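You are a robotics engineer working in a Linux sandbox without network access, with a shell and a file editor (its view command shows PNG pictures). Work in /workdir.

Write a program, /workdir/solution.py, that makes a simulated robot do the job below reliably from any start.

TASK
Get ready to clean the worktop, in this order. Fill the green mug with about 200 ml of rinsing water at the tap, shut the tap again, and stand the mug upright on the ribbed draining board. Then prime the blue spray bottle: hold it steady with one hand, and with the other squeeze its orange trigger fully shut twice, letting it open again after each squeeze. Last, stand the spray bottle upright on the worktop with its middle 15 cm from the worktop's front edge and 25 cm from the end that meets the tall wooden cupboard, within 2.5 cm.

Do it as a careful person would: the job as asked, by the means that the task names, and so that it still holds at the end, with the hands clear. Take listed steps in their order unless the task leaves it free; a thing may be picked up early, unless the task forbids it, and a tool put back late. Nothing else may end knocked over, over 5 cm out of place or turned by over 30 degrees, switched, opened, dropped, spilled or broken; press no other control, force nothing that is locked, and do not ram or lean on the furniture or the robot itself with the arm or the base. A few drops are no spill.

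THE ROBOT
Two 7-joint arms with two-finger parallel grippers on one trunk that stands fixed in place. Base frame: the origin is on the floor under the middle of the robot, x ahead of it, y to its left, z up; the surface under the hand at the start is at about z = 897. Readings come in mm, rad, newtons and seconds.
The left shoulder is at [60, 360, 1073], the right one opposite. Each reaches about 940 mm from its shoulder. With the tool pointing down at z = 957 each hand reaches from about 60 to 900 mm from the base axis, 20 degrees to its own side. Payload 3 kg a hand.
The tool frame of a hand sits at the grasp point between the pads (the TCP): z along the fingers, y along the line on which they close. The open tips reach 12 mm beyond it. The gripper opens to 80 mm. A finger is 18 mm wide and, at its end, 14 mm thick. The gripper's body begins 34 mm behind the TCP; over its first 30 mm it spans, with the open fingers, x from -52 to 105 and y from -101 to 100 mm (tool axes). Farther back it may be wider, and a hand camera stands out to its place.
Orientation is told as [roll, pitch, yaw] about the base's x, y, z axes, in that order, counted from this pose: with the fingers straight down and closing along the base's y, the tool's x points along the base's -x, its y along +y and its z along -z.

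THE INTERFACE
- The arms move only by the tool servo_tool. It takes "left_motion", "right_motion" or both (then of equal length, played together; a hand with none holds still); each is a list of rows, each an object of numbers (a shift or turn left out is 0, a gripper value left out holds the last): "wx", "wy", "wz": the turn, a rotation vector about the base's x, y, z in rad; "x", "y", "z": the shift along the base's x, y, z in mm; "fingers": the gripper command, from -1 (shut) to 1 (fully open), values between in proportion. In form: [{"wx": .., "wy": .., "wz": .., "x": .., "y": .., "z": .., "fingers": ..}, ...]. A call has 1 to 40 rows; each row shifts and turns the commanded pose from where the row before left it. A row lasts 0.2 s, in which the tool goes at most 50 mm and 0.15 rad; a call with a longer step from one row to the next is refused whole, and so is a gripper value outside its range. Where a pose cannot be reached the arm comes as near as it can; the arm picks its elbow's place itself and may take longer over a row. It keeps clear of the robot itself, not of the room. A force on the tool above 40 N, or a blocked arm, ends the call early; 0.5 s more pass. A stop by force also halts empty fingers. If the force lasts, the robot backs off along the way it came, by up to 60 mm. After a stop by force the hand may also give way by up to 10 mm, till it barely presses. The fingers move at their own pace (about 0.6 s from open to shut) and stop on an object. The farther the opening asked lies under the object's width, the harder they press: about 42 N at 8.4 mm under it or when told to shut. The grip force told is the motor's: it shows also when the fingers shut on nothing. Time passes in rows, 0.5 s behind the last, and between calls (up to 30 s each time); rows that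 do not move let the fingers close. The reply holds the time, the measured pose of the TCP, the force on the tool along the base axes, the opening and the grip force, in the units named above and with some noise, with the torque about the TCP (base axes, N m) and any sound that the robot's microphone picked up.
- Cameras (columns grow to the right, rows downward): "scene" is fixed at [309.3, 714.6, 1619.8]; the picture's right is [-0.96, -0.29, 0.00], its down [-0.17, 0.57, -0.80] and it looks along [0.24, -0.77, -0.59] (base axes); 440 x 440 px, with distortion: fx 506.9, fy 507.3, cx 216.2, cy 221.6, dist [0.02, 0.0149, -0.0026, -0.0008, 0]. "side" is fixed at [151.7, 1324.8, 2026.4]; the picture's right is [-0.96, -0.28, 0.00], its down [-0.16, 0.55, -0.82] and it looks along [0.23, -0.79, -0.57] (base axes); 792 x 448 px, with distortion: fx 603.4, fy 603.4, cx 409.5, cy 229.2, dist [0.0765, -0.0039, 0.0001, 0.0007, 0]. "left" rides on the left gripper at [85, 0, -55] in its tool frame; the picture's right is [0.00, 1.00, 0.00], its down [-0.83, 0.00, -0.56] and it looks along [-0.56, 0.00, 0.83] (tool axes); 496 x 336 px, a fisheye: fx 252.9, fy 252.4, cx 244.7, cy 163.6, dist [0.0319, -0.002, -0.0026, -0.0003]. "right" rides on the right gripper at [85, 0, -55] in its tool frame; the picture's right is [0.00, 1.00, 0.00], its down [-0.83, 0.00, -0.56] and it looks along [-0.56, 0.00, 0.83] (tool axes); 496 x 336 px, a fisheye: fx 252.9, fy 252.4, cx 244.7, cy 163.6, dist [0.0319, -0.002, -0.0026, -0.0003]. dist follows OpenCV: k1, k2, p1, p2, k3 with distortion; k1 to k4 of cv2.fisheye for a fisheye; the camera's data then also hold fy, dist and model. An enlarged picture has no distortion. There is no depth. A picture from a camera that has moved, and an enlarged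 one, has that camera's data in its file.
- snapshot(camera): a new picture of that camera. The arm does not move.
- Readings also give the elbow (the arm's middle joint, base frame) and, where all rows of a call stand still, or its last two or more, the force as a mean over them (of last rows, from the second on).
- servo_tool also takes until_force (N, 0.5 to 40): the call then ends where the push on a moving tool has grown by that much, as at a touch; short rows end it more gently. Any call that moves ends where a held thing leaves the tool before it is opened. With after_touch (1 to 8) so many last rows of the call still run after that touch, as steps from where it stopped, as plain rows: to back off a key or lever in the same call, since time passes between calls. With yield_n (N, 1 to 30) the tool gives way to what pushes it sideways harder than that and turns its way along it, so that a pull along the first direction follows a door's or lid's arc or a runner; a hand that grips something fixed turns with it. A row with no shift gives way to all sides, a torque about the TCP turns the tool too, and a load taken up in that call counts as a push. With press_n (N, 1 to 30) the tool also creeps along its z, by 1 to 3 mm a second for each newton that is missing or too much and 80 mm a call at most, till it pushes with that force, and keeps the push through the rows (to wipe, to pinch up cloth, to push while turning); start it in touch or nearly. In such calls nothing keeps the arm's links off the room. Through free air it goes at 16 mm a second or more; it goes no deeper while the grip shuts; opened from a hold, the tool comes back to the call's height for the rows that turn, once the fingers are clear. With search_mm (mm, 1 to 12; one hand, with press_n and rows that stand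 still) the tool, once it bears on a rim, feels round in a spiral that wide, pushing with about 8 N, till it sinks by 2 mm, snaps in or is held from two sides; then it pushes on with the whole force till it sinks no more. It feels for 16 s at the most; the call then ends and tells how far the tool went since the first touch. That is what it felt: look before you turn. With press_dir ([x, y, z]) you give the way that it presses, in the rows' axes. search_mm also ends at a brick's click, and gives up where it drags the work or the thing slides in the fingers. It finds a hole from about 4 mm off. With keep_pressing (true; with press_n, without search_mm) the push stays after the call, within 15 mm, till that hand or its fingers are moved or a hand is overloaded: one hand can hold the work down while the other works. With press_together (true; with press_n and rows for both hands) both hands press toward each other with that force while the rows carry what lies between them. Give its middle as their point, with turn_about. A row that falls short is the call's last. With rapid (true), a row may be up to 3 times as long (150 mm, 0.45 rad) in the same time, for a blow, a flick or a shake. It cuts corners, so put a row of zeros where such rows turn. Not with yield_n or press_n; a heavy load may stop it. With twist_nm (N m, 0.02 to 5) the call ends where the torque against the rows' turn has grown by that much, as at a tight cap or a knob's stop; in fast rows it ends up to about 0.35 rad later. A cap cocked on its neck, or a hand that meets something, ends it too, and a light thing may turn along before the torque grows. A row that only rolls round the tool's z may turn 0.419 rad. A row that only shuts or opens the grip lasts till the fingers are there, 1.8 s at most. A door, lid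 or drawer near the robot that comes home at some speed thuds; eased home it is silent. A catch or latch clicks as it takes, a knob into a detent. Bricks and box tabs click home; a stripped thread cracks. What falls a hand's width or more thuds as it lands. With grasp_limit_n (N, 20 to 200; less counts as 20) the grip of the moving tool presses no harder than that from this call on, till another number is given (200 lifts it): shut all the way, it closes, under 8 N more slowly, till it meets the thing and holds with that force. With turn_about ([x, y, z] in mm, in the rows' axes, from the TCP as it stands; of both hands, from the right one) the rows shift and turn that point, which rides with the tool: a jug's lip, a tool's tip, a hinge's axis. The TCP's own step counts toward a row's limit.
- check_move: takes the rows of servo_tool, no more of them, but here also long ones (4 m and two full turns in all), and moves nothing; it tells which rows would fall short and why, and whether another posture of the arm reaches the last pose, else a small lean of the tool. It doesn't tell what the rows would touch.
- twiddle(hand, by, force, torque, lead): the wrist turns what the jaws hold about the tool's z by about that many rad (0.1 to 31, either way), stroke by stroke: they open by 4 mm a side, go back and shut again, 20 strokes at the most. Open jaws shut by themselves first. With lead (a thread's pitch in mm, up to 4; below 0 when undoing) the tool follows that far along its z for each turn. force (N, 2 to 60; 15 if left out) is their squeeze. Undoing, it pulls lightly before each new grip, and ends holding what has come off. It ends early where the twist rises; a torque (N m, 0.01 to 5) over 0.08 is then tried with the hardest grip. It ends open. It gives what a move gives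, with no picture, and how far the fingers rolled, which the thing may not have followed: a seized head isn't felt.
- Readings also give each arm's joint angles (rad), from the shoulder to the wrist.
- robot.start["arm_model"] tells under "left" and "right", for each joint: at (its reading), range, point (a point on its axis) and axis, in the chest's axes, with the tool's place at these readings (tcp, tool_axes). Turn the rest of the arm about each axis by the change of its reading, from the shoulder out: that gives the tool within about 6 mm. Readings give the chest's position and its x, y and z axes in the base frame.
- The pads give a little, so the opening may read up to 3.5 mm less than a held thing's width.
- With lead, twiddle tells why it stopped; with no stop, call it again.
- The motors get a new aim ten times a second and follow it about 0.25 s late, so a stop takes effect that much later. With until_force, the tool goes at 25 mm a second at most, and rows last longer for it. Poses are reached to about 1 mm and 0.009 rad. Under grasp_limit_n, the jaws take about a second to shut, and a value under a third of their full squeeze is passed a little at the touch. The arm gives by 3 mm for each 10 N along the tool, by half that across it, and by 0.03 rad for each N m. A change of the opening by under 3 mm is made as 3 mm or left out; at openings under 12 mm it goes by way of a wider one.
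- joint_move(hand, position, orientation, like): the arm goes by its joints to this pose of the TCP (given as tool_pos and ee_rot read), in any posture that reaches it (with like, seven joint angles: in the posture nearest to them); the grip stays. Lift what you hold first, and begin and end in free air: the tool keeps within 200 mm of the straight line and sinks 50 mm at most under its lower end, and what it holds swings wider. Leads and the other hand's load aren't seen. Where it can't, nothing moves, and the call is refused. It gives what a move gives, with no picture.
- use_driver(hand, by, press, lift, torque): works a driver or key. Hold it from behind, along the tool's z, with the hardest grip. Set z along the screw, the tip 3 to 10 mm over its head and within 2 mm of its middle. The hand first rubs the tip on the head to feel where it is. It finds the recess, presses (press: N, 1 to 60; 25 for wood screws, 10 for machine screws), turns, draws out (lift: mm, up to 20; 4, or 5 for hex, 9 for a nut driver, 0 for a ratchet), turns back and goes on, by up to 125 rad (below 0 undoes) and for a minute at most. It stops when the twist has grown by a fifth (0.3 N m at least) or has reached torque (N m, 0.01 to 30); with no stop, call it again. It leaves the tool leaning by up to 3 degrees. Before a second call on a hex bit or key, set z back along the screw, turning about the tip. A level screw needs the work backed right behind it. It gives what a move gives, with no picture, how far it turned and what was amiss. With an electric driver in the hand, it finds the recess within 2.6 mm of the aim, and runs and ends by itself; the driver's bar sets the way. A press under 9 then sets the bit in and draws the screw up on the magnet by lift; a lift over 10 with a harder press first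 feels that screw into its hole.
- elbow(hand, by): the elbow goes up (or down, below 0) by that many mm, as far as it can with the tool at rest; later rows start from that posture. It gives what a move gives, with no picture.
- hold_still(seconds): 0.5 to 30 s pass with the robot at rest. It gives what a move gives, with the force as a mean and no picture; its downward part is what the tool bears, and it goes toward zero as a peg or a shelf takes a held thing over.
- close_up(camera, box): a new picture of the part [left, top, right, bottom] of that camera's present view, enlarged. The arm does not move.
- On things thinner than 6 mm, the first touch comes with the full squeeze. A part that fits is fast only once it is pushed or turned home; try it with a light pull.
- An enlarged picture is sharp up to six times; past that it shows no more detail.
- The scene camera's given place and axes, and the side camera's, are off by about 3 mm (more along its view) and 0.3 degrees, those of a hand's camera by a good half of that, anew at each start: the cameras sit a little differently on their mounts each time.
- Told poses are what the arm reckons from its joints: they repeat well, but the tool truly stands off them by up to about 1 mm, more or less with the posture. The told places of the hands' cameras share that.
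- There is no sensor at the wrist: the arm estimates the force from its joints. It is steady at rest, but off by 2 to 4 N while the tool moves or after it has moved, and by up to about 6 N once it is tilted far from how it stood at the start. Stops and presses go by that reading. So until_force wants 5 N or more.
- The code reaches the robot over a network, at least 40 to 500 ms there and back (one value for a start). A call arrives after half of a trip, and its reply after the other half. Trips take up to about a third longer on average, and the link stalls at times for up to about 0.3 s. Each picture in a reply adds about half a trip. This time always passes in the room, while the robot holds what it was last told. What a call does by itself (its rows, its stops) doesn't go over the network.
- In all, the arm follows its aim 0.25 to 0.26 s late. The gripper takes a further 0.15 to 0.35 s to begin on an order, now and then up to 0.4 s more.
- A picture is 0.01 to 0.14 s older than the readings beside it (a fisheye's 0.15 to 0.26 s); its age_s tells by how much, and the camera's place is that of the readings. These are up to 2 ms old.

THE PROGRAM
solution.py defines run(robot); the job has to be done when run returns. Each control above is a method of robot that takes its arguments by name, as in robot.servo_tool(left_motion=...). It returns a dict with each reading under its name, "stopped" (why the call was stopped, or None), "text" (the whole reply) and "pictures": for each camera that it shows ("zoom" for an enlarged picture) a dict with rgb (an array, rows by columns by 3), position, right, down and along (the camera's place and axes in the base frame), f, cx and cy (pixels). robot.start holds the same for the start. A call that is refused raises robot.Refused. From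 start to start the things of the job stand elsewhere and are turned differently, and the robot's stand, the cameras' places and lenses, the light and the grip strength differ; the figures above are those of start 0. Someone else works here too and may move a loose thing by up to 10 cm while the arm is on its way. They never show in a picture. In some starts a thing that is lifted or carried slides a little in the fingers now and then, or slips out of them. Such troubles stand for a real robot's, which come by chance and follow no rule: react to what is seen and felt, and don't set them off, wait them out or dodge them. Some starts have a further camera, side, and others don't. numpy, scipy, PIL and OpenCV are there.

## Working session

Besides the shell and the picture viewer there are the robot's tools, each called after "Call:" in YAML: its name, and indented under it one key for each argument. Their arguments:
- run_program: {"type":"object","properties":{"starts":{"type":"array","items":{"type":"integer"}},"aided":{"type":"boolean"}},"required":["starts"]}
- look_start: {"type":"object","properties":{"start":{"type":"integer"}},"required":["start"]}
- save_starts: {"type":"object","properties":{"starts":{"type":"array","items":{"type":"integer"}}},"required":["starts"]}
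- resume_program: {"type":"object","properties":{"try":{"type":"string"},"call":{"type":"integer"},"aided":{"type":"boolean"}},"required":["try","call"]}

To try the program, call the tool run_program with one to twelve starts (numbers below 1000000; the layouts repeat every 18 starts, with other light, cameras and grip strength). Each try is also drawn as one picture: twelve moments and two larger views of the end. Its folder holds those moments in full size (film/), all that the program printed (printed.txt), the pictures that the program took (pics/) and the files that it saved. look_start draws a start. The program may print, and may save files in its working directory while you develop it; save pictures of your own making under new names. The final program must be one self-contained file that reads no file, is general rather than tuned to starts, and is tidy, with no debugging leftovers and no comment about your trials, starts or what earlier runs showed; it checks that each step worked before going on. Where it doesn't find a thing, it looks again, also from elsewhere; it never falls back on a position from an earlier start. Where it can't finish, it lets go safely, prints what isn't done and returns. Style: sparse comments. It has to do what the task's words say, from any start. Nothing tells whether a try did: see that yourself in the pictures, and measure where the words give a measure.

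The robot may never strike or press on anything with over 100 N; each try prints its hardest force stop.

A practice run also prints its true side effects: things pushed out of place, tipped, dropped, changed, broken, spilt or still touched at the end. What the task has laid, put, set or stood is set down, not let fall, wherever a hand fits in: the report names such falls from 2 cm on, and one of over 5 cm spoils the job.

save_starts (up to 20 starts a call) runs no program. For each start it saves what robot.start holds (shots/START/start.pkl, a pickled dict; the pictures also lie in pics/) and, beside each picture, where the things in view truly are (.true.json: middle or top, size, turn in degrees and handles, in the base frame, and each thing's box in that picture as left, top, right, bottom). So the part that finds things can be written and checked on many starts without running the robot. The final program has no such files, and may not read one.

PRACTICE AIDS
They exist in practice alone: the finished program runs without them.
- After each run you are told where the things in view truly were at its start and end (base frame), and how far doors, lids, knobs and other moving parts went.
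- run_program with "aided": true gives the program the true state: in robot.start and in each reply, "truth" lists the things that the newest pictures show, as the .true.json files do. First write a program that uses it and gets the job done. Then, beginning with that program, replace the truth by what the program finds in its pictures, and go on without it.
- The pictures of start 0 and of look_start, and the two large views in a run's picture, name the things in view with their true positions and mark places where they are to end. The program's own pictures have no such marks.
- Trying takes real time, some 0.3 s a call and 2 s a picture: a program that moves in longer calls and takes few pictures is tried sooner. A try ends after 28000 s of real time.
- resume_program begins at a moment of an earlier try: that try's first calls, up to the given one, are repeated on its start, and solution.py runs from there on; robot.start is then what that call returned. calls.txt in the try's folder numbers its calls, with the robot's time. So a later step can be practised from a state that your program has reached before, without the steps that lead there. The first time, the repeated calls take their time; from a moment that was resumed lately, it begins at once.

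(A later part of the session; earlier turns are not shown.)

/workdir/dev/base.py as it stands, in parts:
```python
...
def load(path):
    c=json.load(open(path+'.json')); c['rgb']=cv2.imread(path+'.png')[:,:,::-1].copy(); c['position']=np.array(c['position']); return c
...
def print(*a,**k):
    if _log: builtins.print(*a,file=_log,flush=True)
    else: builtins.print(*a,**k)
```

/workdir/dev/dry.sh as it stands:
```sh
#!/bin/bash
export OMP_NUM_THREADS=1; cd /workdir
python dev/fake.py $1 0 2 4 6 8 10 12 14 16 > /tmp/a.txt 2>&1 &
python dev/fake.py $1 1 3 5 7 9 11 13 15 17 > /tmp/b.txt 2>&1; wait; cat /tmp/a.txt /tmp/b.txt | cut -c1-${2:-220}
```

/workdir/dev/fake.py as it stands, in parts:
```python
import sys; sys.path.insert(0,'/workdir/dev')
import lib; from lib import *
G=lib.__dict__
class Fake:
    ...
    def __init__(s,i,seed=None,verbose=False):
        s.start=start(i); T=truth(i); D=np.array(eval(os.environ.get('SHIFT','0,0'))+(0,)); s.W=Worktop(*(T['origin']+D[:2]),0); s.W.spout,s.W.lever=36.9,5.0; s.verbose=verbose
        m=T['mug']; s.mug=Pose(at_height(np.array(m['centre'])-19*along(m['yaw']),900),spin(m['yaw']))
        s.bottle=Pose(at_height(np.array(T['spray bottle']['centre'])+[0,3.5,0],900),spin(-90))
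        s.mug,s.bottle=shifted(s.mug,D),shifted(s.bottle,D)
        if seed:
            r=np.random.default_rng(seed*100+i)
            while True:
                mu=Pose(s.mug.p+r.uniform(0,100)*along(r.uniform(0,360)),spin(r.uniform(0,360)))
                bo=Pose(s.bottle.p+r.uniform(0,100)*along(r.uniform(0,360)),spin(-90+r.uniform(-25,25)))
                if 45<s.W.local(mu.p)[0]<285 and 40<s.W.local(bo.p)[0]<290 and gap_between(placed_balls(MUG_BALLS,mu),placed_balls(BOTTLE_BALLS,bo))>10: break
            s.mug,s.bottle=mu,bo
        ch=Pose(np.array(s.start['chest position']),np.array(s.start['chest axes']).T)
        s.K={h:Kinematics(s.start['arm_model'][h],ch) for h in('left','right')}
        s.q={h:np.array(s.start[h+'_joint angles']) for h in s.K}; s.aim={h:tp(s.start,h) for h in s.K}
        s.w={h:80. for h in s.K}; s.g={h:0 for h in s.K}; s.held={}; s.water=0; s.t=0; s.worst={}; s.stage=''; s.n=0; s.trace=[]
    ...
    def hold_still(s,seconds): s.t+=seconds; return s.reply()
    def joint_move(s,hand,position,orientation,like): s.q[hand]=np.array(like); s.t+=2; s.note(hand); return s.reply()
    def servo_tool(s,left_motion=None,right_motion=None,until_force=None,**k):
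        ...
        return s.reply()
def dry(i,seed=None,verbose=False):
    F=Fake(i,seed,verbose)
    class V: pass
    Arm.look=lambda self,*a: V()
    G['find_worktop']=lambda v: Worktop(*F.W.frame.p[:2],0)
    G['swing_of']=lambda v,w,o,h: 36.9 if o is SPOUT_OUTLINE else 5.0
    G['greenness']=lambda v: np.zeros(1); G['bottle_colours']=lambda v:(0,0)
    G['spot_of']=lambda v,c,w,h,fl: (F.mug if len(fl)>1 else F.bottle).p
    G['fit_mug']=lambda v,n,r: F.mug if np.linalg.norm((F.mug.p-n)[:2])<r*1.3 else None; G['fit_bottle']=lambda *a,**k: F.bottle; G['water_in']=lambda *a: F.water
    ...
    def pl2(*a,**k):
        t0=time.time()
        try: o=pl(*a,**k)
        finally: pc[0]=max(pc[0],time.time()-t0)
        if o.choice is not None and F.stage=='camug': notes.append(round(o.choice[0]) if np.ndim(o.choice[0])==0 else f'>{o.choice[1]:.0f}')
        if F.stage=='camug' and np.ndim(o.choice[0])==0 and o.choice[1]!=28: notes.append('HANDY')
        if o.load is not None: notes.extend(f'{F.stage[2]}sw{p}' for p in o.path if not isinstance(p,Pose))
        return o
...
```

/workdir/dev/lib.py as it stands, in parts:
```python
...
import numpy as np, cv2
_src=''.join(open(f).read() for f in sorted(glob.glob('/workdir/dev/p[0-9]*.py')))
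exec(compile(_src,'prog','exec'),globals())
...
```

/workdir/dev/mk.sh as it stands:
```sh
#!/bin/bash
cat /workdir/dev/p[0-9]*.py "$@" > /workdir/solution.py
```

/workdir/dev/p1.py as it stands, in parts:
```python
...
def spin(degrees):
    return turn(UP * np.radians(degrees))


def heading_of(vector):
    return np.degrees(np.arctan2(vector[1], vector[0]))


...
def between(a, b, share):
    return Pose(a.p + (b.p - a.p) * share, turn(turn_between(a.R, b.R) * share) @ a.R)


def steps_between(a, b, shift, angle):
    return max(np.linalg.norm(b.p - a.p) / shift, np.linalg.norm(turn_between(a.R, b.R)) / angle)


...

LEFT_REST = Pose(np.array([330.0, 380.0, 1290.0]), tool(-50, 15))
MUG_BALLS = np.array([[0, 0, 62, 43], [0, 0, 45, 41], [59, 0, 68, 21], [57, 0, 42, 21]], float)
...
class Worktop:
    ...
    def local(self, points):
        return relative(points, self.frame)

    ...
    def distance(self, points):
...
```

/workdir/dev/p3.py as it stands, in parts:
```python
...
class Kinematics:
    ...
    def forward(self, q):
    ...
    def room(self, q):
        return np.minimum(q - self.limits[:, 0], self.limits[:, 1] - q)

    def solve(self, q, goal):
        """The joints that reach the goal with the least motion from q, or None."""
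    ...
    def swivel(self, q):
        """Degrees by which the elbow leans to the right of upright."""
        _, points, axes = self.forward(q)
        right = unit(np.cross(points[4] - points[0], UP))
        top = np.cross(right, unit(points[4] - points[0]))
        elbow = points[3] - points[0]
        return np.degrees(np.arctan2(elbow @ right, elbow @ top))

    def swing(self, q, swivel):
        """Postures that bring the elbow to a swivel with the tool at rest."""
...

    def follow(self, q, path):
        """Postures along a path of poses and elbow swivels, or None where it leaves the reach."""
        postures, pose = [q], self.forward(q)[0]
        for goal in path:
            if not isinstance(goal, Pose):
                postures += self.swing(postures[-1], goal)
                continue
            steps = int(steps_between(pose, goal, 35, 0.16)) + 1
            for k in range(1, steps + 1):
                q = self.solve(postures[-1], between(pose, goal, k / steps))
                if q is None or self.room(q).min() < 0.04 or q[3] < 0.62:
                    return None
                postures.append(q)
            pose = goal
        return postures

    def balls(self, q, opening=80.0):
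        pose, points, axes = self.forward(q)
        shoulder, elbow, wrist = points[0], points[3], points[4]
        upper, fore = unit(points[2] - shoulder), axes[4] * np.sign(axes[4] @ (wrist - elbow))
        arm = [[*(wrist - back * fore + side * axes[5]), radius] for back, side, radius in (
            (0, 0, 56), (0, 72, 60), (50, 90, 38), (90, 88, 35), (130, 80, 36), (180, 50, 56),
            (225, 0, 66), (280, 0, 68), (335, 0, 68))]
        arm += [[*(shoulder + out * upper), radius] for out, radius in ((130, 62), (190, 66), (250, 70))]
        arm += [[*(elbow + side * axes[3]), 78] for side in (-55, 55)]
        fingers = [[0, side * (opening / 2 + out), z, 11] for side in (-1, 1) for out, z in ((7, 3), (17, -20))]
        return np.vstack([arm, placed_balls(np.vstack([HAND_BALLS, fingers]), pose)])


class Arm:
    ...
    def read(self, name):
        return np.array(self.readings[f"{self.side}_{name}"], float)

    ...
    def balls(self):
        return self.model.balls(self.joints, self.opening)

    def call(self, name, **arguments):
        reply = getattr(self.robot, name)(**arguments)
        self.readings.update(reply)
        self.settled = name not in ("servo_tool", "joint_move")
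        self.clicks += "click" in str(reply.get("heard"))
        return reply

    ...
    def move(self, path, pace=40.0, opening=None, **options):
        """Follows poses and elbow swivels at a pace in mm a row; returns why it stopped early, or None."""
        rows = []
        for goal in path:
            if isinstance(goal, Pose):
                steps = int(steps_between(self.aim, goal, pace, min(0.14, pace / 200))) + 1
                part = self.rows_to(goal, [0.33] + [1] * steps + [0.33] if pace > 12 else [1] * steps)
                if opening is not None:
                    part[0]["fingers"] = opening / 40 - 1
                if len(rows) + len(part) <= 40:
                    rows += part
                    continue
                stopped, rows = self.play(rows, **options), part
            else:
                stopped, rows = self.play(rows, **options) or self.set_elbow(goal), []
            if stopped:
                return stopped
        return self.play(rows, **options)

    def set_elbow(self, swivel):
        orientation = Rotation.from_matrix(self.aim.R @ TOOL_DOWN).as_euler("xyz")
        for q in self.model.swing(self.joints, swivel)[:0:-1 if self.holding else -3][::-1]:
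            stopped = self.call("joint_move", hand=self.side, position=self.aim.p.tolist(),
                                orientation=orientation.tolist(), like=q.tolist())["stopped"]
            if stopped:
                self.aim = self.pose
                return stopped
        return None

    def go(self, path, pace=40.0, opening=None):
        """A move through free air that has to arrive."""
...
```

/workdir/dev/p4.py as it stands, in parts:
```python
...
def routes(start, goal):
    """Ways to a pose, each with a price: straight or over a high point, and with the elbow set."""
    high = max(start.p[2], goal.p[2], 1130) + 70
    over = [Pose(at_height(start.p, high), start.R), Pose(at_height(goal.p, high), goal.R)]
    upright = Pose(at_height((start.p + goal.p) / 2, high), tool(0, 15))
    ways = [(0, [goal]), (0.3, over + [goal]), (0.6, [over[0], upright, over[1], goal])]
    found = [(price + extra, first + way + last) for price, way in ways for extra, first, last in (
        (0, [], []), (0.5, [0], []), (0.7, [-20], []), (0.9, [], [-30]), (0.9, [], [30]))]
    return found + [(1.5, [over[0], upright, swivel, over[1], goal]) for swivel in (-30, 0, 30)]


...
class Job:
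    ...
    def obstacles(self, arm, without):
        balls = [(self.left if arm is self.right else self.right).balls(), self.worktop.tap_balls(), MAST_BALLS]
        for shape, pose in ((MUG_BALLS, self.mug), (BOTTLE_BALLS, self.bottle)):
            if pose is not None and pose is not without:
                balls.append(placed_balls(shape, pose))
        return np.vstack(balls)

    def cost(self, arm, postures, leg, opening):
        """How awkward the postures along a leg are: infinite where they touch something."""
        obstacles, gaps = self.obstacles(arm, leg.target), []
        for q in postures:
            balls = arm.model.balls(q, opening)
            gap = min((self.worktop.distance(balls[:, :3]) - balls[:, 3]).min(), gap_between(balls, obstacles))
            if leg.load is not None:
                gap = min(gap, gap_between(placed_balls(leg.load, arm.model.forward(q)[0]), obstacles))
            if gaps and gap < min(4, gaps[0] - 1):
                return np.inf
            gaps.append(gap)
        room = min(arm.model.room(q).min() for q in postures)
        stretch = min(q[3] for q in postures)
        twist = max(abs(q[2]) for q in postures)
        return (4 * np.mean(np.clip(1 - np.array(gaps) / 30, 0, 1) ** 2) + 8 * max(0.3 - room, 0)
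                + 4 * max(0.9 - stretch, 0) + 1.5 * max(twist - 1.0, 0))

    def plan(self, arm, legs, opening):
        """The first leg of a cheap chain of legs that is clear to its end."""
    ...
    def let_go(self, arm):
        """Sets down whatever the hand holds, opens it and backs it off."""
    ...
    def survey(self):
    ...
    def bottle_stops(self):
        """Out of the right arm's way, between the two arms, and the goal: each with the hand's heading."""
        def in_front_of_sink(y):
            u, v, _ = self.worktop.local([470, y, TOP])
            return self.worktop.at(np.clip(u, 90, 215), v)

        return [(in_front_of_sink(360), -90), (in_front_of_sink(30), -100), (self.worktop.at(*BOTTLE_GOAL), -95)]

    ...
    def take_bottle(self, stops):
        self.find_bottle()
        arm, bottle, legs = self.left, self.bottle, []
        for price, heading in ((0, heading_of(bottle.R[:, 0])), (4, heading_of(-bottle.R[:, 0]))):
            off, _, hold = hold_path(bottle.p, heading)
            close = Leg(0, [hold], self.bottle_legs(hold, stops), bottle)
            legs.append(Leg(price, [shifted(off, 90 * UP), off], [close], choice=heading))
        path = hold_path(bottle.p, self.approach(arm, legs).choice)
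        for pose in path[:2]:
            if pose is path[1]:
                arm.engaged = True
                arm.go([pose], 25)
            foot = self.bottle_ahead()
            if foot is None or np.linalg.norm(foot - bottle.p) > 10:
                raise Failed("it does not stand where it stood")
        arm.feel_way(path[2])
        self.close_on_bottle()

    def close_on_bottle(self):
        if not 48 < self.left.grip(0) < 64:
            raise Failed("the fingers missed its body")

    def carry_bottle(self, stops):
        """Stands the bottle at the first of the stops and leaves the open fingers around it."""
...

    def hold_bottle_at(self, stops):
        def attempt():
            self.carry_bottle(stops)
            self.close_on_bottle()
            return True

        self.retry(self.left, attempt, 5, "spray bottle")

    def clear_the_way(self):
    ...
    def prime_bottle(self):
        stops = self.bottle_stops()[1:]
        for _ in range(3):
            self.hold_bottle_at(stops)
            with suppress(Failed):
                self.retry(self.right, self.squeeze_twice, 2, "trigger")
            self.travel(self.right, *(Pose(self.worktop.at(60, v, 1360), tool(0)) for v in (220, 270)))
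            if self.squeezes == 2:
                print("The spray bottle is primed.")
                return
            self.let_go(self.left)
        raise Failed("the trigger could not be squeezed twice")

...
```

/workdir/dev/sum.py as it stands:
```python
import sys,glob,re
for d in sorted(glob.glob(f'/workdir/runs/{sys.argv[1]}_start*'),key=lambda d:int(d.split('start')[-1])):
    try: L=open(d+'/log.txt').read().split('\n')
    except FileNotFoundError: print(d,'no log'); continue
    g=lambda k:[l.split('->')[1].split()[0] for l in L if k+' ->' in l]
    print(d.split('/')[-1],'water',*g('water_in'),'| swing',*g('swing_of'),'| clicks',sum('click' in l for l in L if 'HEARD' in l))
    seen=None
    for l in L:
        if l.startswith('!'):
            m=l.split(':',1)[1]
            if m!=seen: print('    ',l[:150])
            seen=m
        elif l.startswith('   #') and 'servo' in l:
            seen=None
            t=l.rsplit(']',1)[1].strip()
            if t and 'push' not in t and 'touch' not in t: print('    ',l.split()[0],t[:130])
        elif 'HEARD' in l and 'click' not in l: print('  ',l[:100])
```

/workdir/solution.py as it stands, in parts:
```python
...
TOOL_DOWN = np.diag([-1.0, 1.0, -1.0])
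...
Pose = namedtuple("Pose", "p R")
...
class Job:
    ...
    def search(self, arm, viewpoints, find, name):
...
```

```bash
cd /workdir; export OMP_NUM_THREADS=1; python dev/fake.py 0 7v 2>&1 | cut -c1-130 | head -60 | tail -42 | awk '!s[$0]++' | head -40
```

```text
    fimug r [ 425.8 -258.1 1242.4] [-0.8 -0.6  0.8  1.9  0.3  1.9 -0.1] -33
    camug r [ 503.4 -290.7 1086. ] [-0.5 -0.2  0.4  2.2  0.5  1.4 -2.2] -6
    camug r [ 446.9 -252.1 1020. ] [-1.1 -0.6  1.1  2.5  0.9  1.5 -2.5] -35
    camug r [ 442.2 -242.   981. ] [-1.1 -0.6  1.2  2.5  1.   1.4 -2.6] -34
    camug r [ 748.8 -243.8  852. ] [-2.1 -1.   2.1  1.8  1.7  0.9 -1.5] -48
    camug r [ 773.9 -158.3  852. ] [-2.1 -1.1  2.1  1.6  1.6  0.9 -1.3] -50
    camug r [ 773.9 -158.3  846. ] [-2.1 -1.1  2.1  1.6  1.6  0.9 -1.3] -50
    camug r [ 773.9 -158.3  837. ] [-2.1 -1.1  2.1  1.6  1.6  0.8 -1.3] -50
    camug r [ 742.7 -230.   942. ] [-2.  -0.9  1.9  1.8  1.5  1.  -1.4] -47
    fimug r [ 646.9 -149.2 1075.5] [-1.5 -0.9  1.5  1.9  1.   1.2 -0.4] -57
    rutap r [ 798.8    2.6 1081.7] [-1.8 -1.3  1.7  1.4  1.4  0.6 -0.2] -70
    rutap r [ 842.     6.4 1047.8] [-1.9 -1.3  1.8  1.2  1.4  0.6 -0.1] -73
    rutap r [ 840.2    6.2 1041.7] [-1.9 -1.4  1.8  1.3  1.4  0.5 -0.1] -72
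    rutap r [ 796.5    2.4 1078.6] [-1.8 -1.2  1.7  1.4  1.4  0.5 -0.2] -70
    fimug r [ 646.9 -149.2 1075.5] [-1.5 -0.9  1.5  1.9  1.   1.2 -0.4] -56
    rutap r [ 798.8    2.6 1081.7] [-1.8 -1.2  1.7  1.4  1.4  0.5 -0.2] -70
    rutap r [ 842.     6.4 1047.8] [-1.9 -1.3  1.8  1.2  1.4  0.5 -0.1] -72
    rutap r [ 796.5    2.4 1078.6] [-1.8 -1.2  1.8  1.4  1.4  0.5 -0.2] -69
    fimug r [ 646.9 -149.2 1075.5] [-1.5 -0.9  1.5  1.9  1.   1.2 -0.4] -55
    camug r [ 693.8 -212.7  942. ] [-1.7 -0.9  1.9  2.   1.5  0.7 -0.8] -51
    camug r [ 745.7 -168.1  876. ] [-1.9 -1.1  2.   1.8  1.5  0.7 -0.7] -55
    camug r [ 756.8 -166.2  837. ] [-1.9 -1.2  2.1  1.7  1.6  0.6 -0.7] -55
    camug r [ 640.4 -201.3 1006. ] [-1.5 -0.7  1.7  2.2  1.3  0.9 -1.3] -40
    camug r [743.5 161.  988. ] [-1.9 -1.2  2.   1.   1.3  1.  -0.5] -60
    camug r [743.5 161.  982. ] [-1.9 -1.2  2.   1.   1.3  1.  -0.5] -60
    camug r [743.5 161.  973. ] [-1.9 -1.2  2.   1.   1.3  1.  -0.5] -60
    camug r [ 712.3   89.2 1078. ] [-1.7 -1.   1.9  1.4  1.2  1.  -0.6] -55
    fimug r [ 629.2  135.7 1211.5] [-1.9 -0.9  1.8  0.8  1.   1.7 -0.1] -62
     r [ 380. -150. 1300.] [-1.9  0.7  2.8  2.1 -0.4  1.6  0.9] 24
    cabot l [ 468.5   49.7 1015. ] [ 0.8  0.  -0.5  2.4  1.4  1.1 -2.3] 0
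    cabot l [ 468.5   49.7 1009. ] [ 0.8  0.  -0.5  2.4  1.4  1.2 -2.4] 0
    cabot l [ 468.5   49.7 1000. ] [ 0.8  0.  -0.5  2.4  1.4  1.2 -2.4] 1
```

```bash
cd /workdir; cat > dev/ed.py <<'E'
p1,p2a,p2b,p3,p4,h,fk=['/workdir/dev/'+n+'.py' for n in 'p1 p2a p2b p3 p4 h fake'.split()]
def sub(f,a,b,n=1):
    s=open(f).read(); assert s.count(a)>=1,(f,a); open(f,'w').write(s.replace(a,b) if n==0 else s.replace(a,b,n))
def cut(f,a,b,new):
    s=open(f).read(); i=s.index(a); j=s.index(b,i) if b else len(s); open(f,'w').write(s[:i]+new+s[j:])
E
python - <<'E'
import sys; sys.path.insert(0,'/workdir/dev')
from ed import *
cut(p3,"    def follow(self","    def balls(self, q",'''    def follow(self, q, path):
        """Postures along a path of poses, elbow swivels and joint postures, or None where it leaves the reach."""
        postures = [q]
        for goal in path:
            q = postures[-1]
            if isinstance(goal, Pose):
                pose = self.forward(q)[0]
                steps = int(steps_between(pose, goal, 35, 0.16)) + 1
                for k in range(1, steps + 1):
                    q = self.solve(q, between(pose, goal, k / steps))
                    if q is None or self.room(q).min() < 0.04 or q[3] < 0.62:
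                        return None
                    postures.append(q)
            elif np.ndim(goal):
                postures += list(np.linspace(q, goal, int(np.abs(goal - q).max() / 0.15) + 2)[1:])
            else:
                postures += self.swing(q, goal)[1:]
        return postures

''')
sub(p3,'"""Follows poses and elbow swivels at a pace in mm a row; returns why it stopped early, or None."""','"""Follows a path at a pace in mm a row; returns why it stopped early, or None."""')
sub(p3,"self.set_elbow(goal), []","self.by_joints(goal), []")
cut(p3,"    def set_elbow","    def go(",'''    def by_joints(self, goal):
        """Goes to an elbow swivel, with the tool at rest, or to a posture; in short steps, as foreseen."""
        for q in self.model.follow(self.joints, [goal])[:0:-1 if self.holding else -3][::-1]:
            if np.ndim(goal):
                self.aim = self.model.forward(q)[0]
            orientation = Rotation.from_matrix(self.aim.R @ TOOL_DOWN).as_euler("xyz")
            try:
                stopped = self.call("joint_move", hand=self.side, position=self.aim.p.tolist(),
                                    orientation=orientation.tolist(), like=q.tolist())["stopped"]
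            except self.robot.Refused as refusal:
                stopped = str(refusal)
            if stopped:
                self.aim = self.pose
                return stopped
        return None

''')
sub(p1,"LEFT_REST = ","UNTWISTED = np.array([0.3, -0.6, 0.0, 2.1, 0.0, 1.5, 0.3])\nLEFT_REST = ")
sub(p4,'''"""Ways to a pose, each with a price: straight or over a high point, and with the elbow set."""''','''"""Ways to a pose, each with a price: straight or over a high point, with the elbow set or the arm untwisted."""''')
sub(p4,'''    return found + [(1.5, [over[0], upright, swivel, over[1], goal]) for swivel in (-30, 0, 30)]
''','''    found += [(1.5, [over[0], upright, swivel, over[1], goal]) for swivel in (-30, 0, 30)]
    return found + [(1.8, first + [UNTWISTED] + last + [goal]) for first in ([], over[:1], [over[0], upright])
                    for last in ([], over[1:], [-20])]
''')
sub(p4,"        twist = max(abs(q[2]) for q in postures)\n","        twist = abs(postures[-1][2])\n")
sub(fk,"def joint_move(s,hand,position,orientation,like): s.q[hand]=np.array(like);","def joint_move(s,hand,position,orientation,like): s.q[hand]=np.array(like); s.aim[hand]=Pose(np.array(position),Rotation.from_euler('xyz',orientation).as_matrix()@TOOL_DOWN);")
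sub(fk,"        if o.load is not None:","        if any(np.ndim(p)==1 for p in o.path if not isinstance(p,Pose)): notes.append('UT:'+F.stage)\n        if o.load is not None:")
E
dev/dry.sh 0 | grep -v "ok t[0-9]* n[0-9]* cpu[0-9] [-0-9> ]*|pl[0-9] \[[0-9. ]*\] $"; dev/dry.sh 1
```

```text
0 0 ok t216 n99 cpu4 85 >40 40 >40 |pl2 [510. 675.] q467(r:fimug)
6 0 ok t205 n98 cpu4 70 >40 25 >25 |pl2 [490. 657.] furn7(r:fitap)
8 0 ok t265 n126 cpu27 UT:fitap 40 >25 msw-25 85 >40 |pl16 [470. 639.] furn5(r:fitap) tap5(r:camug) load4(r:camug)
14 0 ok t201 n95 cpu5 145 >40 40 >40 |pl2 [455. 626.] furn9(r:fitap) q465(r:rutap)
16 0 ok t206 n98 cpu4 55 >40 40 >40 |pl2 [490. 657.] furn6(r:fitap) q465(r:camug)
1 0 ok t212 n98 cpu6 175 >40 40 >25 |pl2 [490. 657.] furn8(r:camug)
3 0 ok t210 n100 cpu5 130 >40 25 >25 |pl2 [490. 657.] furn6(r:fitap)
5 0 ok t213 n98 cpu6 145 >40 40 >40 |pl2 [490. 657.] furn-5(l:) q465(r:camug)
7 0 Trouble with the trigger: the right arm has no clear way. Trouble with the trigger: the right arm has no clear way. Trouble with the trigger: the right arm has no clear way. Trouble with the trigger: the right arm ha
9 0 ok t209 n99 cpu5 175 >40 40 >25 |pl2 [490. 657.] furn9(r:camug)
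11 0 ok t208 n99 cpu2 85 >40 40 >40 |pl0 [490. 657.] q465(r:camug)
0 1 ok t229 n107 cpu3 115 >40 40 >40 |pl1 [510. 675.] q466(r:fimug)
2 1 ok t220 n104 cpu4 100 >40 40 >40 |pl2 [510. 675.] 
4 1 ok t208 n99 cpu4 85 >40 40 >40 |pl2 [510. 675.] room14(l:tabot)
6 1 ok t203 n95 cpu4 40 >40 25 >25 |pl2 [490. 657.] furn6(r:fitap) load6(r:camug)
8 1 ok t208 n98 cpu12 UT:fitap -50 >40 25 >25 |pl9 [490. 657.] furn5(r:fitap) room7(r:camug)
10 1 ok t229 n109 cpu10 70 >40 25 >25 bsw0 |pl5 [510. 675.] room8(r:camug)
12 1 ok t211 n98 cpu4 100 >40 40 >40 |pl2 [510. 675.] 
14 1 ok t222 n108 cpu8 40 >40 40 >40 bsw0 |pl4 [455. 626.] q466(r:rutap)
16 1 Trouble with the spray bottle: the left arm has no clear way. Trouble with the spray bottle: the left arm has no clear way. Trouble with the spray bottle: the left arm has no clear way. Trouble with the spray bottle
1 1 ok t215 n100 cpu4 145 >40 25 >25 |pl1 [490. 657.] furn9(r:camug) room10(l:tabot)
3 1 ok t255 n119 cpu8 85 >55 msw-25 40 >25 |pl4 [490. 657.] furn4(l:tabot)
5 1 ok t212 n102 cpu4 10 >25 40 >25 |pl1 [490. 657.] furn-5(l:) load4(r:camug)
7 1 ok t214 n99 cpu7 175 >40 25 >25 |pl4 [490. 657.] furn4(r:fitap) load5(r:camug)
9 1 ok t207 n99 cpu3 130 >40 25 >25 |pl1 [490. 657.] furn4(r:fitap)
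11 1 ok t209 n99 cpu2 70 >40 25 >25 |pl0 [490. 657.] 
13 1 Trouble with the spray bottle: the left arm has no clear way. Trouble with the spray bottle: the left arm has no clear way. Trouble with the spray bottle: the left arm has no clear way. Trouble with the spray bottle
15 1 Trouble with the spray bottle: the left arm has no clear way. Trouble with the spray bottle: the left arm has no clear way. Trouble with the spray bottle: the left arm has no clear way. Trouble with the spray bottle
17 1 Trouble with the trigger: the right arm has no clear way. Trouble with the trigger: the right arm has no clear way. t256 n124 cpu6 40 >40 25 >40 UT:fibot |pl2 [470. 639.] furn8(r:camug)
```

```bash
cd /workdir; export OMP_NUM_THREADS=1; python - <<'E'
import sys; sys.path.insert(0,'/workdir/dev')
from ed import *
sub(fk,"        try: o=pl(*a,**k)\n","""        try: o=pl(*a,**k)
        except Failed:
            if os.environ.get('WHY'): explain(J,F,*a); sys.exit()
            raise
""")
sub(fk,"def dry(",'''def explain(J,F,arm,legs,opening):
    from collections import Counter
    print(F.stage,arm.side,'q',arm.joints,'p',arm.aim.p,'mug',F.mug.p,round(heading_of(F.mug.R[:,0])),'bot',F.bottle.p,round(heading_of(F.bottle.R[:,0])),'W',F.W.frame.p); C=Counter()
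    def go(q,leg,d):
        P=[q]
        for k,g in enumerate(leg.path):
            p=arm.model.follow(P[-1],[g])
            if p is None:
                x=P[-1]; a=arm.model.forward(x)[0]; r='?'
                for t in np.linspace(0,1,40):
                    x=arm.model.solve(x,between(a,g,t))
                    if x is None: r='reach'; break
                    if arm.model.room(x).min()<0.04: r=f'j{arm.model.room(x).argmin()+1}'; break
                    if x[3]<.62: r='stretch'; break
                C[(d,leg.choice if d==0 and np.ndim(leg.choice)==0 and leg.choice is None else None,r,k-len(leg.path))]+=1; return
            P+=p[1:]
        if J.cost(arm,P,leg,opening)==np.inf:
            ob=J.obstacles(arm,leg.target); best=(1e9,)
            for x in P:
                B=arm.model.balls(x,opening); f=F.W.distance(B[:,:3])-B[:,3]; D=np.linalg.norm(B[:,None,:3]-ob[None,:,:3],axis=-1)-B[:,None,3]-ob[None,:,3]
                i,j=np.unravel_index(D.argmin(),D.shape)
                best=min(best,(f.min(),f'furn b{f.argmin()} at {(B[f.argmin(),:3]/100).round()}'),(D.min(),f'b{i} vs {(ob[j,:3]/100).round()}'))
            C[(d,best[1] if best[0]<4 else 'load')]+=1; return
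        for n in leg.then: go(P[-1],n,d+1)
    for l in legs: go(arm.joints,l,0)
    for k,v in C.most_common(9): print('   ',v,k)
def dry(''')
E
export WHY=1; python dev/fake.py 0 7; for i in 16 13 15 17; do python dev/fake.py 1 $i; done
```

```text
sqtwi right q [-1.9  0.7  2.8  2.1 -0.4  1.6  0.9] p [ 380. -150. 1300.] mug [740. 207. 892.] 0 bot [465.  30. 900.] -100 W [ 250. -450.    0.]
    7 (0, 'furn b12 at [ 2. -4. 14.]')
    7 (0, None, 'j3', -5)
    6 (0, None, 'j3', -4)
    4 (0, None, 'j3', -1)
    3 (0, None, 'j3', -3)
tabot left q [ 0.4 -1.3 -0.1  2.5  0.1  1.7 -0.5] p [ 239.7  284.8 1293.8] mug [ 453.1 -162.3  900. ] -15 bot [357.  140.9 900. ] -85 W [ 250. -450.    0.]
    17 (0, None, 'j4', -1)
    6 (0, None, 'j7', -2)
    4 (0, 'b7 vs [-0.  0. 13.]')
    4 (0, None, 'j7', -3)
    3 (1, None, 'j4', -1)
    3 (0, 'b12 vs [-0.  0. 13.]')
    3 (0, None, 'j2', -2)
    2 (0, 'b6 vs [-0.  0. 12.]')
    2 (0, None, 'j2', -1)
tabot left q [ 0.4 -1.1 -0.   2.4  0.1  1.5 -0.5] p [ 291.5  241.8 1295. ] mug [ 406.2 -191.8  900. ] 52 bot [409.9 100.9 900. ] -65 W [ 250. -500.    0.]
    20 (0, None, 'j4', -2)
    7 (0, None, 'reach', -3)
    7 (0, None, 'stretch', -3)
    6 (0, None, 'j4', -3)
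    6 (0, None, 'j7', -2)
    3 (0, None, 'reach', -2)
    2 (0, None, 'reach', -4)
    2 (0, None, 'stretch', -4)
    1 (0, None, 'j2', -2)
tabot left q [ 0.3 -0.8 -0.4  2.2 -0.   1.5 -0.9] p [ 397.9  416.7 1294.3] mug [316.5 -83.4 900. ] -164 bot [519.1 273.9 900. ] -109 W [ 250. -450.    0.]
    22 (0, 'furn b29 at [ 7.  4. 11.]')
    11 (0, None, 'j7', -2)
    6 (0, 'b8 vs [-0.  0. 12.]')
    5 (0, 'furn b40 at [ 6.  6. 15.]')
    4 (0, None, 'j7', -1)
    2 (0, None, 'j2', -2)
    2 (0, None, '?', -3)
    1 (0, None, '?', -2)
    1 (0, 'b12 vs [-0.  0. 11.]')
sqtwi right q [ 0.5 -0.6 -0.   2.1 -0.1  1.5  0.5] p [ 430. -200. 1300.] mug [770. 139. 892.] -127 bot [470.  30. 900.] -100 W [ 300. -500.    0.]
    27 (0, 'b40 vs [ 2.  2. 14.]')
```

```bash
cd /workdir; export OMP_NUM_THREADS=1; python - <<'E'
import sys; sys.path.insert(0,'/workdir/dev')
from ed import *
sub(p3,'''            elif np.ndim(goal):
                postures += list(np.linspace(q, goal, int(np.abs(goal - q).max() / 0.15) + 2)[1:])
''','''            elif np.ndim(goal):
                upper_arm_first = np.r_[q[0], goal[1], q[2], goal[3:]]
                for a, b in ((q, upper_arm_first), (upper_arm_first, goal)):
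                    postures += list(np.linspace(a, b, int(np.abs(b - a).max() / 0.15) + 2)[1:])
''')
sub(p1,"UNTWISTED = np.array([0.3, -0.6, 0.0, 2.1, 0.0, 1.5, 0.3])","UNTWISTED = np.array([0.4, -0.12, 0.0, 1.55, 0.0, 1.45, 0.4])")
sub(p4,'''        for price, heading in ((0, heading_of(bottle.R[:, 0])), (4, heading_of(-bottle.R[:, 0]))):
''','''        for price, by in ((0, 0), (1.2, -8), (1.2, 8), (3, -16), (3, 16), (5, 180)):
            heading = heading_of(bottle.R[:, 0]) + by
''')
E
cat > dev/gb.py <<'E'
import sys; sys.path.insert(0,'/workdir/dev')
from fake import *
i=int(sys.argv[1])
for y in range(-70,400,75):
    row=''
    for x in range(325,600,35):
        F=Fake(i); F.bottle=Pose(np.array([x,y,900.]),spin(-90)); F.mug=Pose(np.array([400,-300,900.]),np.eye(3))
        if not 30<F.W.local(F.bottle.p)[0]<305: row+='      .  '; continue
        G['find_worktop']=lambda v: F.W; Arm.look=lambda self,*a: None; G['bottle_colours']=lambda v:(0,0); G['spot_of']=lambda *a:F.bottle.p; G['fit_bottle']=lambda *a:F.bottle
        J=Job(F); J.survey(); J.bottle_ahead=lambda: F.bottle.p
        try: J.take_bottle(J.bottle_stops()); row+='%7.0f  '%(heading_of(J.left.aim.R[:,2])+90)
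        except Failed as e: row+='   FAIL  '
    print('%5d'%y,row,flush=True)
E
python dev/gb.py 1 > /tmp/a.txt & python dev/gb.py 0 > /tmp/b.txt; wait; echo "          325      360      395      430      465      500      535      570"; cat /tmp/a.txt; echo; cat /tmp/b.txt; python dev/fake.py 0 7
```

```text
          325      360      395      430      465      500      535      570
  -70      -8        0        0        0        0        0        0        .  
    5     -16       -8        0        0        0        0        0        .  
   80     -16       -8        0        0        0        0        0        .  
  155      -8       -8        0        0        0        0        0        .  
  230      -8        0        0        0        0        0        0        .  
  305       0        0        0        0        0        0        0        .  
  380       0        0        0        0        0        0        0        .  

  -70      -8        0        0        0        0        0        0        .  
    5      -8       -8        0        0        0        0        0        .  
   80     -16       -8        0        0        0        0        0        .  
  155      -8       -8        0        0        0        0        0        .  
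  230      -8        0        0        0        0        0        0        .  
  305       0        0        0        0        0        0        0        .  
  380       0        0        0        0        0        0        0        .  
7 0 ok t249 n120 cpu24 UT:fitap 115 >25 msw-25 10 >25 UT: |pl10 [490. 657.] furn7(r:fitap) tap9(r:camug)
```

```bash
cd /workdir; unset WHY; python - <<'E'
import sys; sys.path.insert(0,'/workdir/dev')
from ed import *
sub(p4,'''            self.carry_bottle(stops)
            self.close_on_bottle()
            return True
''','''            self.carry_bottle(stops)
            if abs(self.left.aim.R[:, 1] @ self.bottle.R[:, 0]) > 0.1:
                return self.let_go(self.left)
            self.close_on_bottle()
            return True
''')
sub(p4,'''    def hold_bottle_at(self, stops):
''','''    def hold_bottle_at(self, stops):
        """Holds the bottle standing at the first of the stops; one that was taken askew is taken anew."""
''')
sub(p4,'''            self.hold_bottle_at(stops)
            with suppress(Failed):
''','''            self.hold_bottle_at(stops)
            with suppress(Failed):
                if self.left.model.swivel(self.left.joints) > 8:
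                    self.left.go(self.plan(self.left, [Leg(0, [-5], target=self.bottle)], 58).path)
            with suppress(Failed):
''')
sub(fk,"r.uniform(-25,25)","r.uniform(-10,10)")
E
cat > dev/dryf.sh <<'E'
#!/bin/bash
for s in "$@"; do /workdir/dev/dry.sh $s 250 | sed 's/furn[4-9]([a-z:]*)//; s/furn-5(l:)//; s/q46[0-9]([a-z:]*)//; s/load[4-9]([a-z:]*)//; s/tap[4-9]([a-z:]*)//; s/UT:fitap //' | grep -v "ok t[0-9]* n[0-9]* cpu[0-9]* [-0-9> ]*|pl[0-9] \[[0-9. ]*\] *$"; done
E
chmod +x dev/dryf.sh; time dev/dryf.sh 1 2 3 4
```

```text
8 1 ok t209 n99 cpu12 -50 >40 25 >25 |pl8 [490. 657.]  room7(r:camug)
10 1 ok t206 n97 cpu9 70 >40 25 >25 |pl5 [510. 675.] room8(r:camug)
3 1 ok t254 n119 cpu9 85 >55 msw-25 40 >25 |pl4 [490. 657.] 
13 1 ok t277 n135 cpu13 70 >40 40 >40 bsw25 |pl5 [510. 675.] room11(l:fibot)
8 2 ok t210 n98 cpu15 -65 >55 25 >25 |pl10 [490. 657.]  room10(r:camug)
10 2 ok t220 n102 cpu46 130 >40 85 >25 msw-25 |pl43 [490. 657.]  
16 2 ok t296 n143 cpu29 130 >40 40 >40 UT:sqtwi |pl11 [470. 639.]  room11(r:) 
11 2 ok t207 n99 cpu2 -5 >40 25 >25 |pl0 [490. 657.] mast9(r:camug)
17 2 ok t223 n108 cpu6 70 >40 40 >40 bsw0 |pl3 [470. 639.] 
0 3 ok t229 n107 cpu3 115 >40 25 >55 |pl1 [510. 675.]  load1(r:camug)
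16 3 ok t216 n105 cpu2 25 >55 25 >25 |pl1 [490. 657.] furn1(r:camug)
1 3 ok t209 n97 cpu4 130 >40 25 >25 |pl1 [490. 657.]  load10(r:camug)
7 3 ok t260 n125 cpu12 130 UT:camug >40 msw-25 40 >25 |pl10 [490. 657.] 
17 3 ok t239 n114 cpu4 10 >40 msw-25 40 >40 |pl2 [470. 639.] 
12 4 ok t217 n103 cpu7 85 >40 25 >25 |pl5 [510. 675.] room5(r:camug)
3 4 ok t279 n135 cpu17 130 >40 25 >25 bsw25 |pl5 [490. 657.]  room11(l:fibot)
7 4 Trouble with the mug: the right arm has no clear way. t232 n107 cpu12 160 160 >55 55 >25 |pl7 [490. 657.] 
15 4 ok t208 n99 cpu3 130 >40 25 >25 |pl1 [490. 657.] furn10(r:camug)
real	5m6.021s
user	8m16.885s
sys	0m0.633s
```

```bash
cd /workdir; python - <<'E'
import sys; sys.path.insert(0,'/workdir/dev')
from ed import *
sub('/workdir/dev/sum.py',"if t and 'push' not in t and 'touch' not in t:","if t and 'touch' not in t:")
sub('/workdir/dev/sum.py',"elif l.startswith('   #') and 'servo' in l:","elif l.startswith('   #') and ('servo' in l or 'joint' in l):")
sub('/workdir/dev/sum.py',"""g=lambda k:[l.split('->')[1].split()[0] for l in L if k+' ->' in l]""","""g=lambda k:[l.split('->')[1].split()[0] for l in L if k+' ->' in l]
    lv={'l':[],'r':[]}
    for a,b in zip(L,L[1:]):
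        if 'touch' in a and 'touch' not in b: lv[a.split()[2]].append(re.search(r'p\\[ *\\S+ +\\S+ +([0-9.]+)',a).group(1))""")
sub('/workdir/dev/sum.py',"'water',*g('water_in'),","'water',*dict.fromkeys(round(float(x)) for x in g('water_in')),'| down',*lv['l'],'/',*lv['r'],")
E
dev/mk.sh dev/h.py; python -m pyflakes solution.py 2>/dev/null | head
```

```text
(no output)
```

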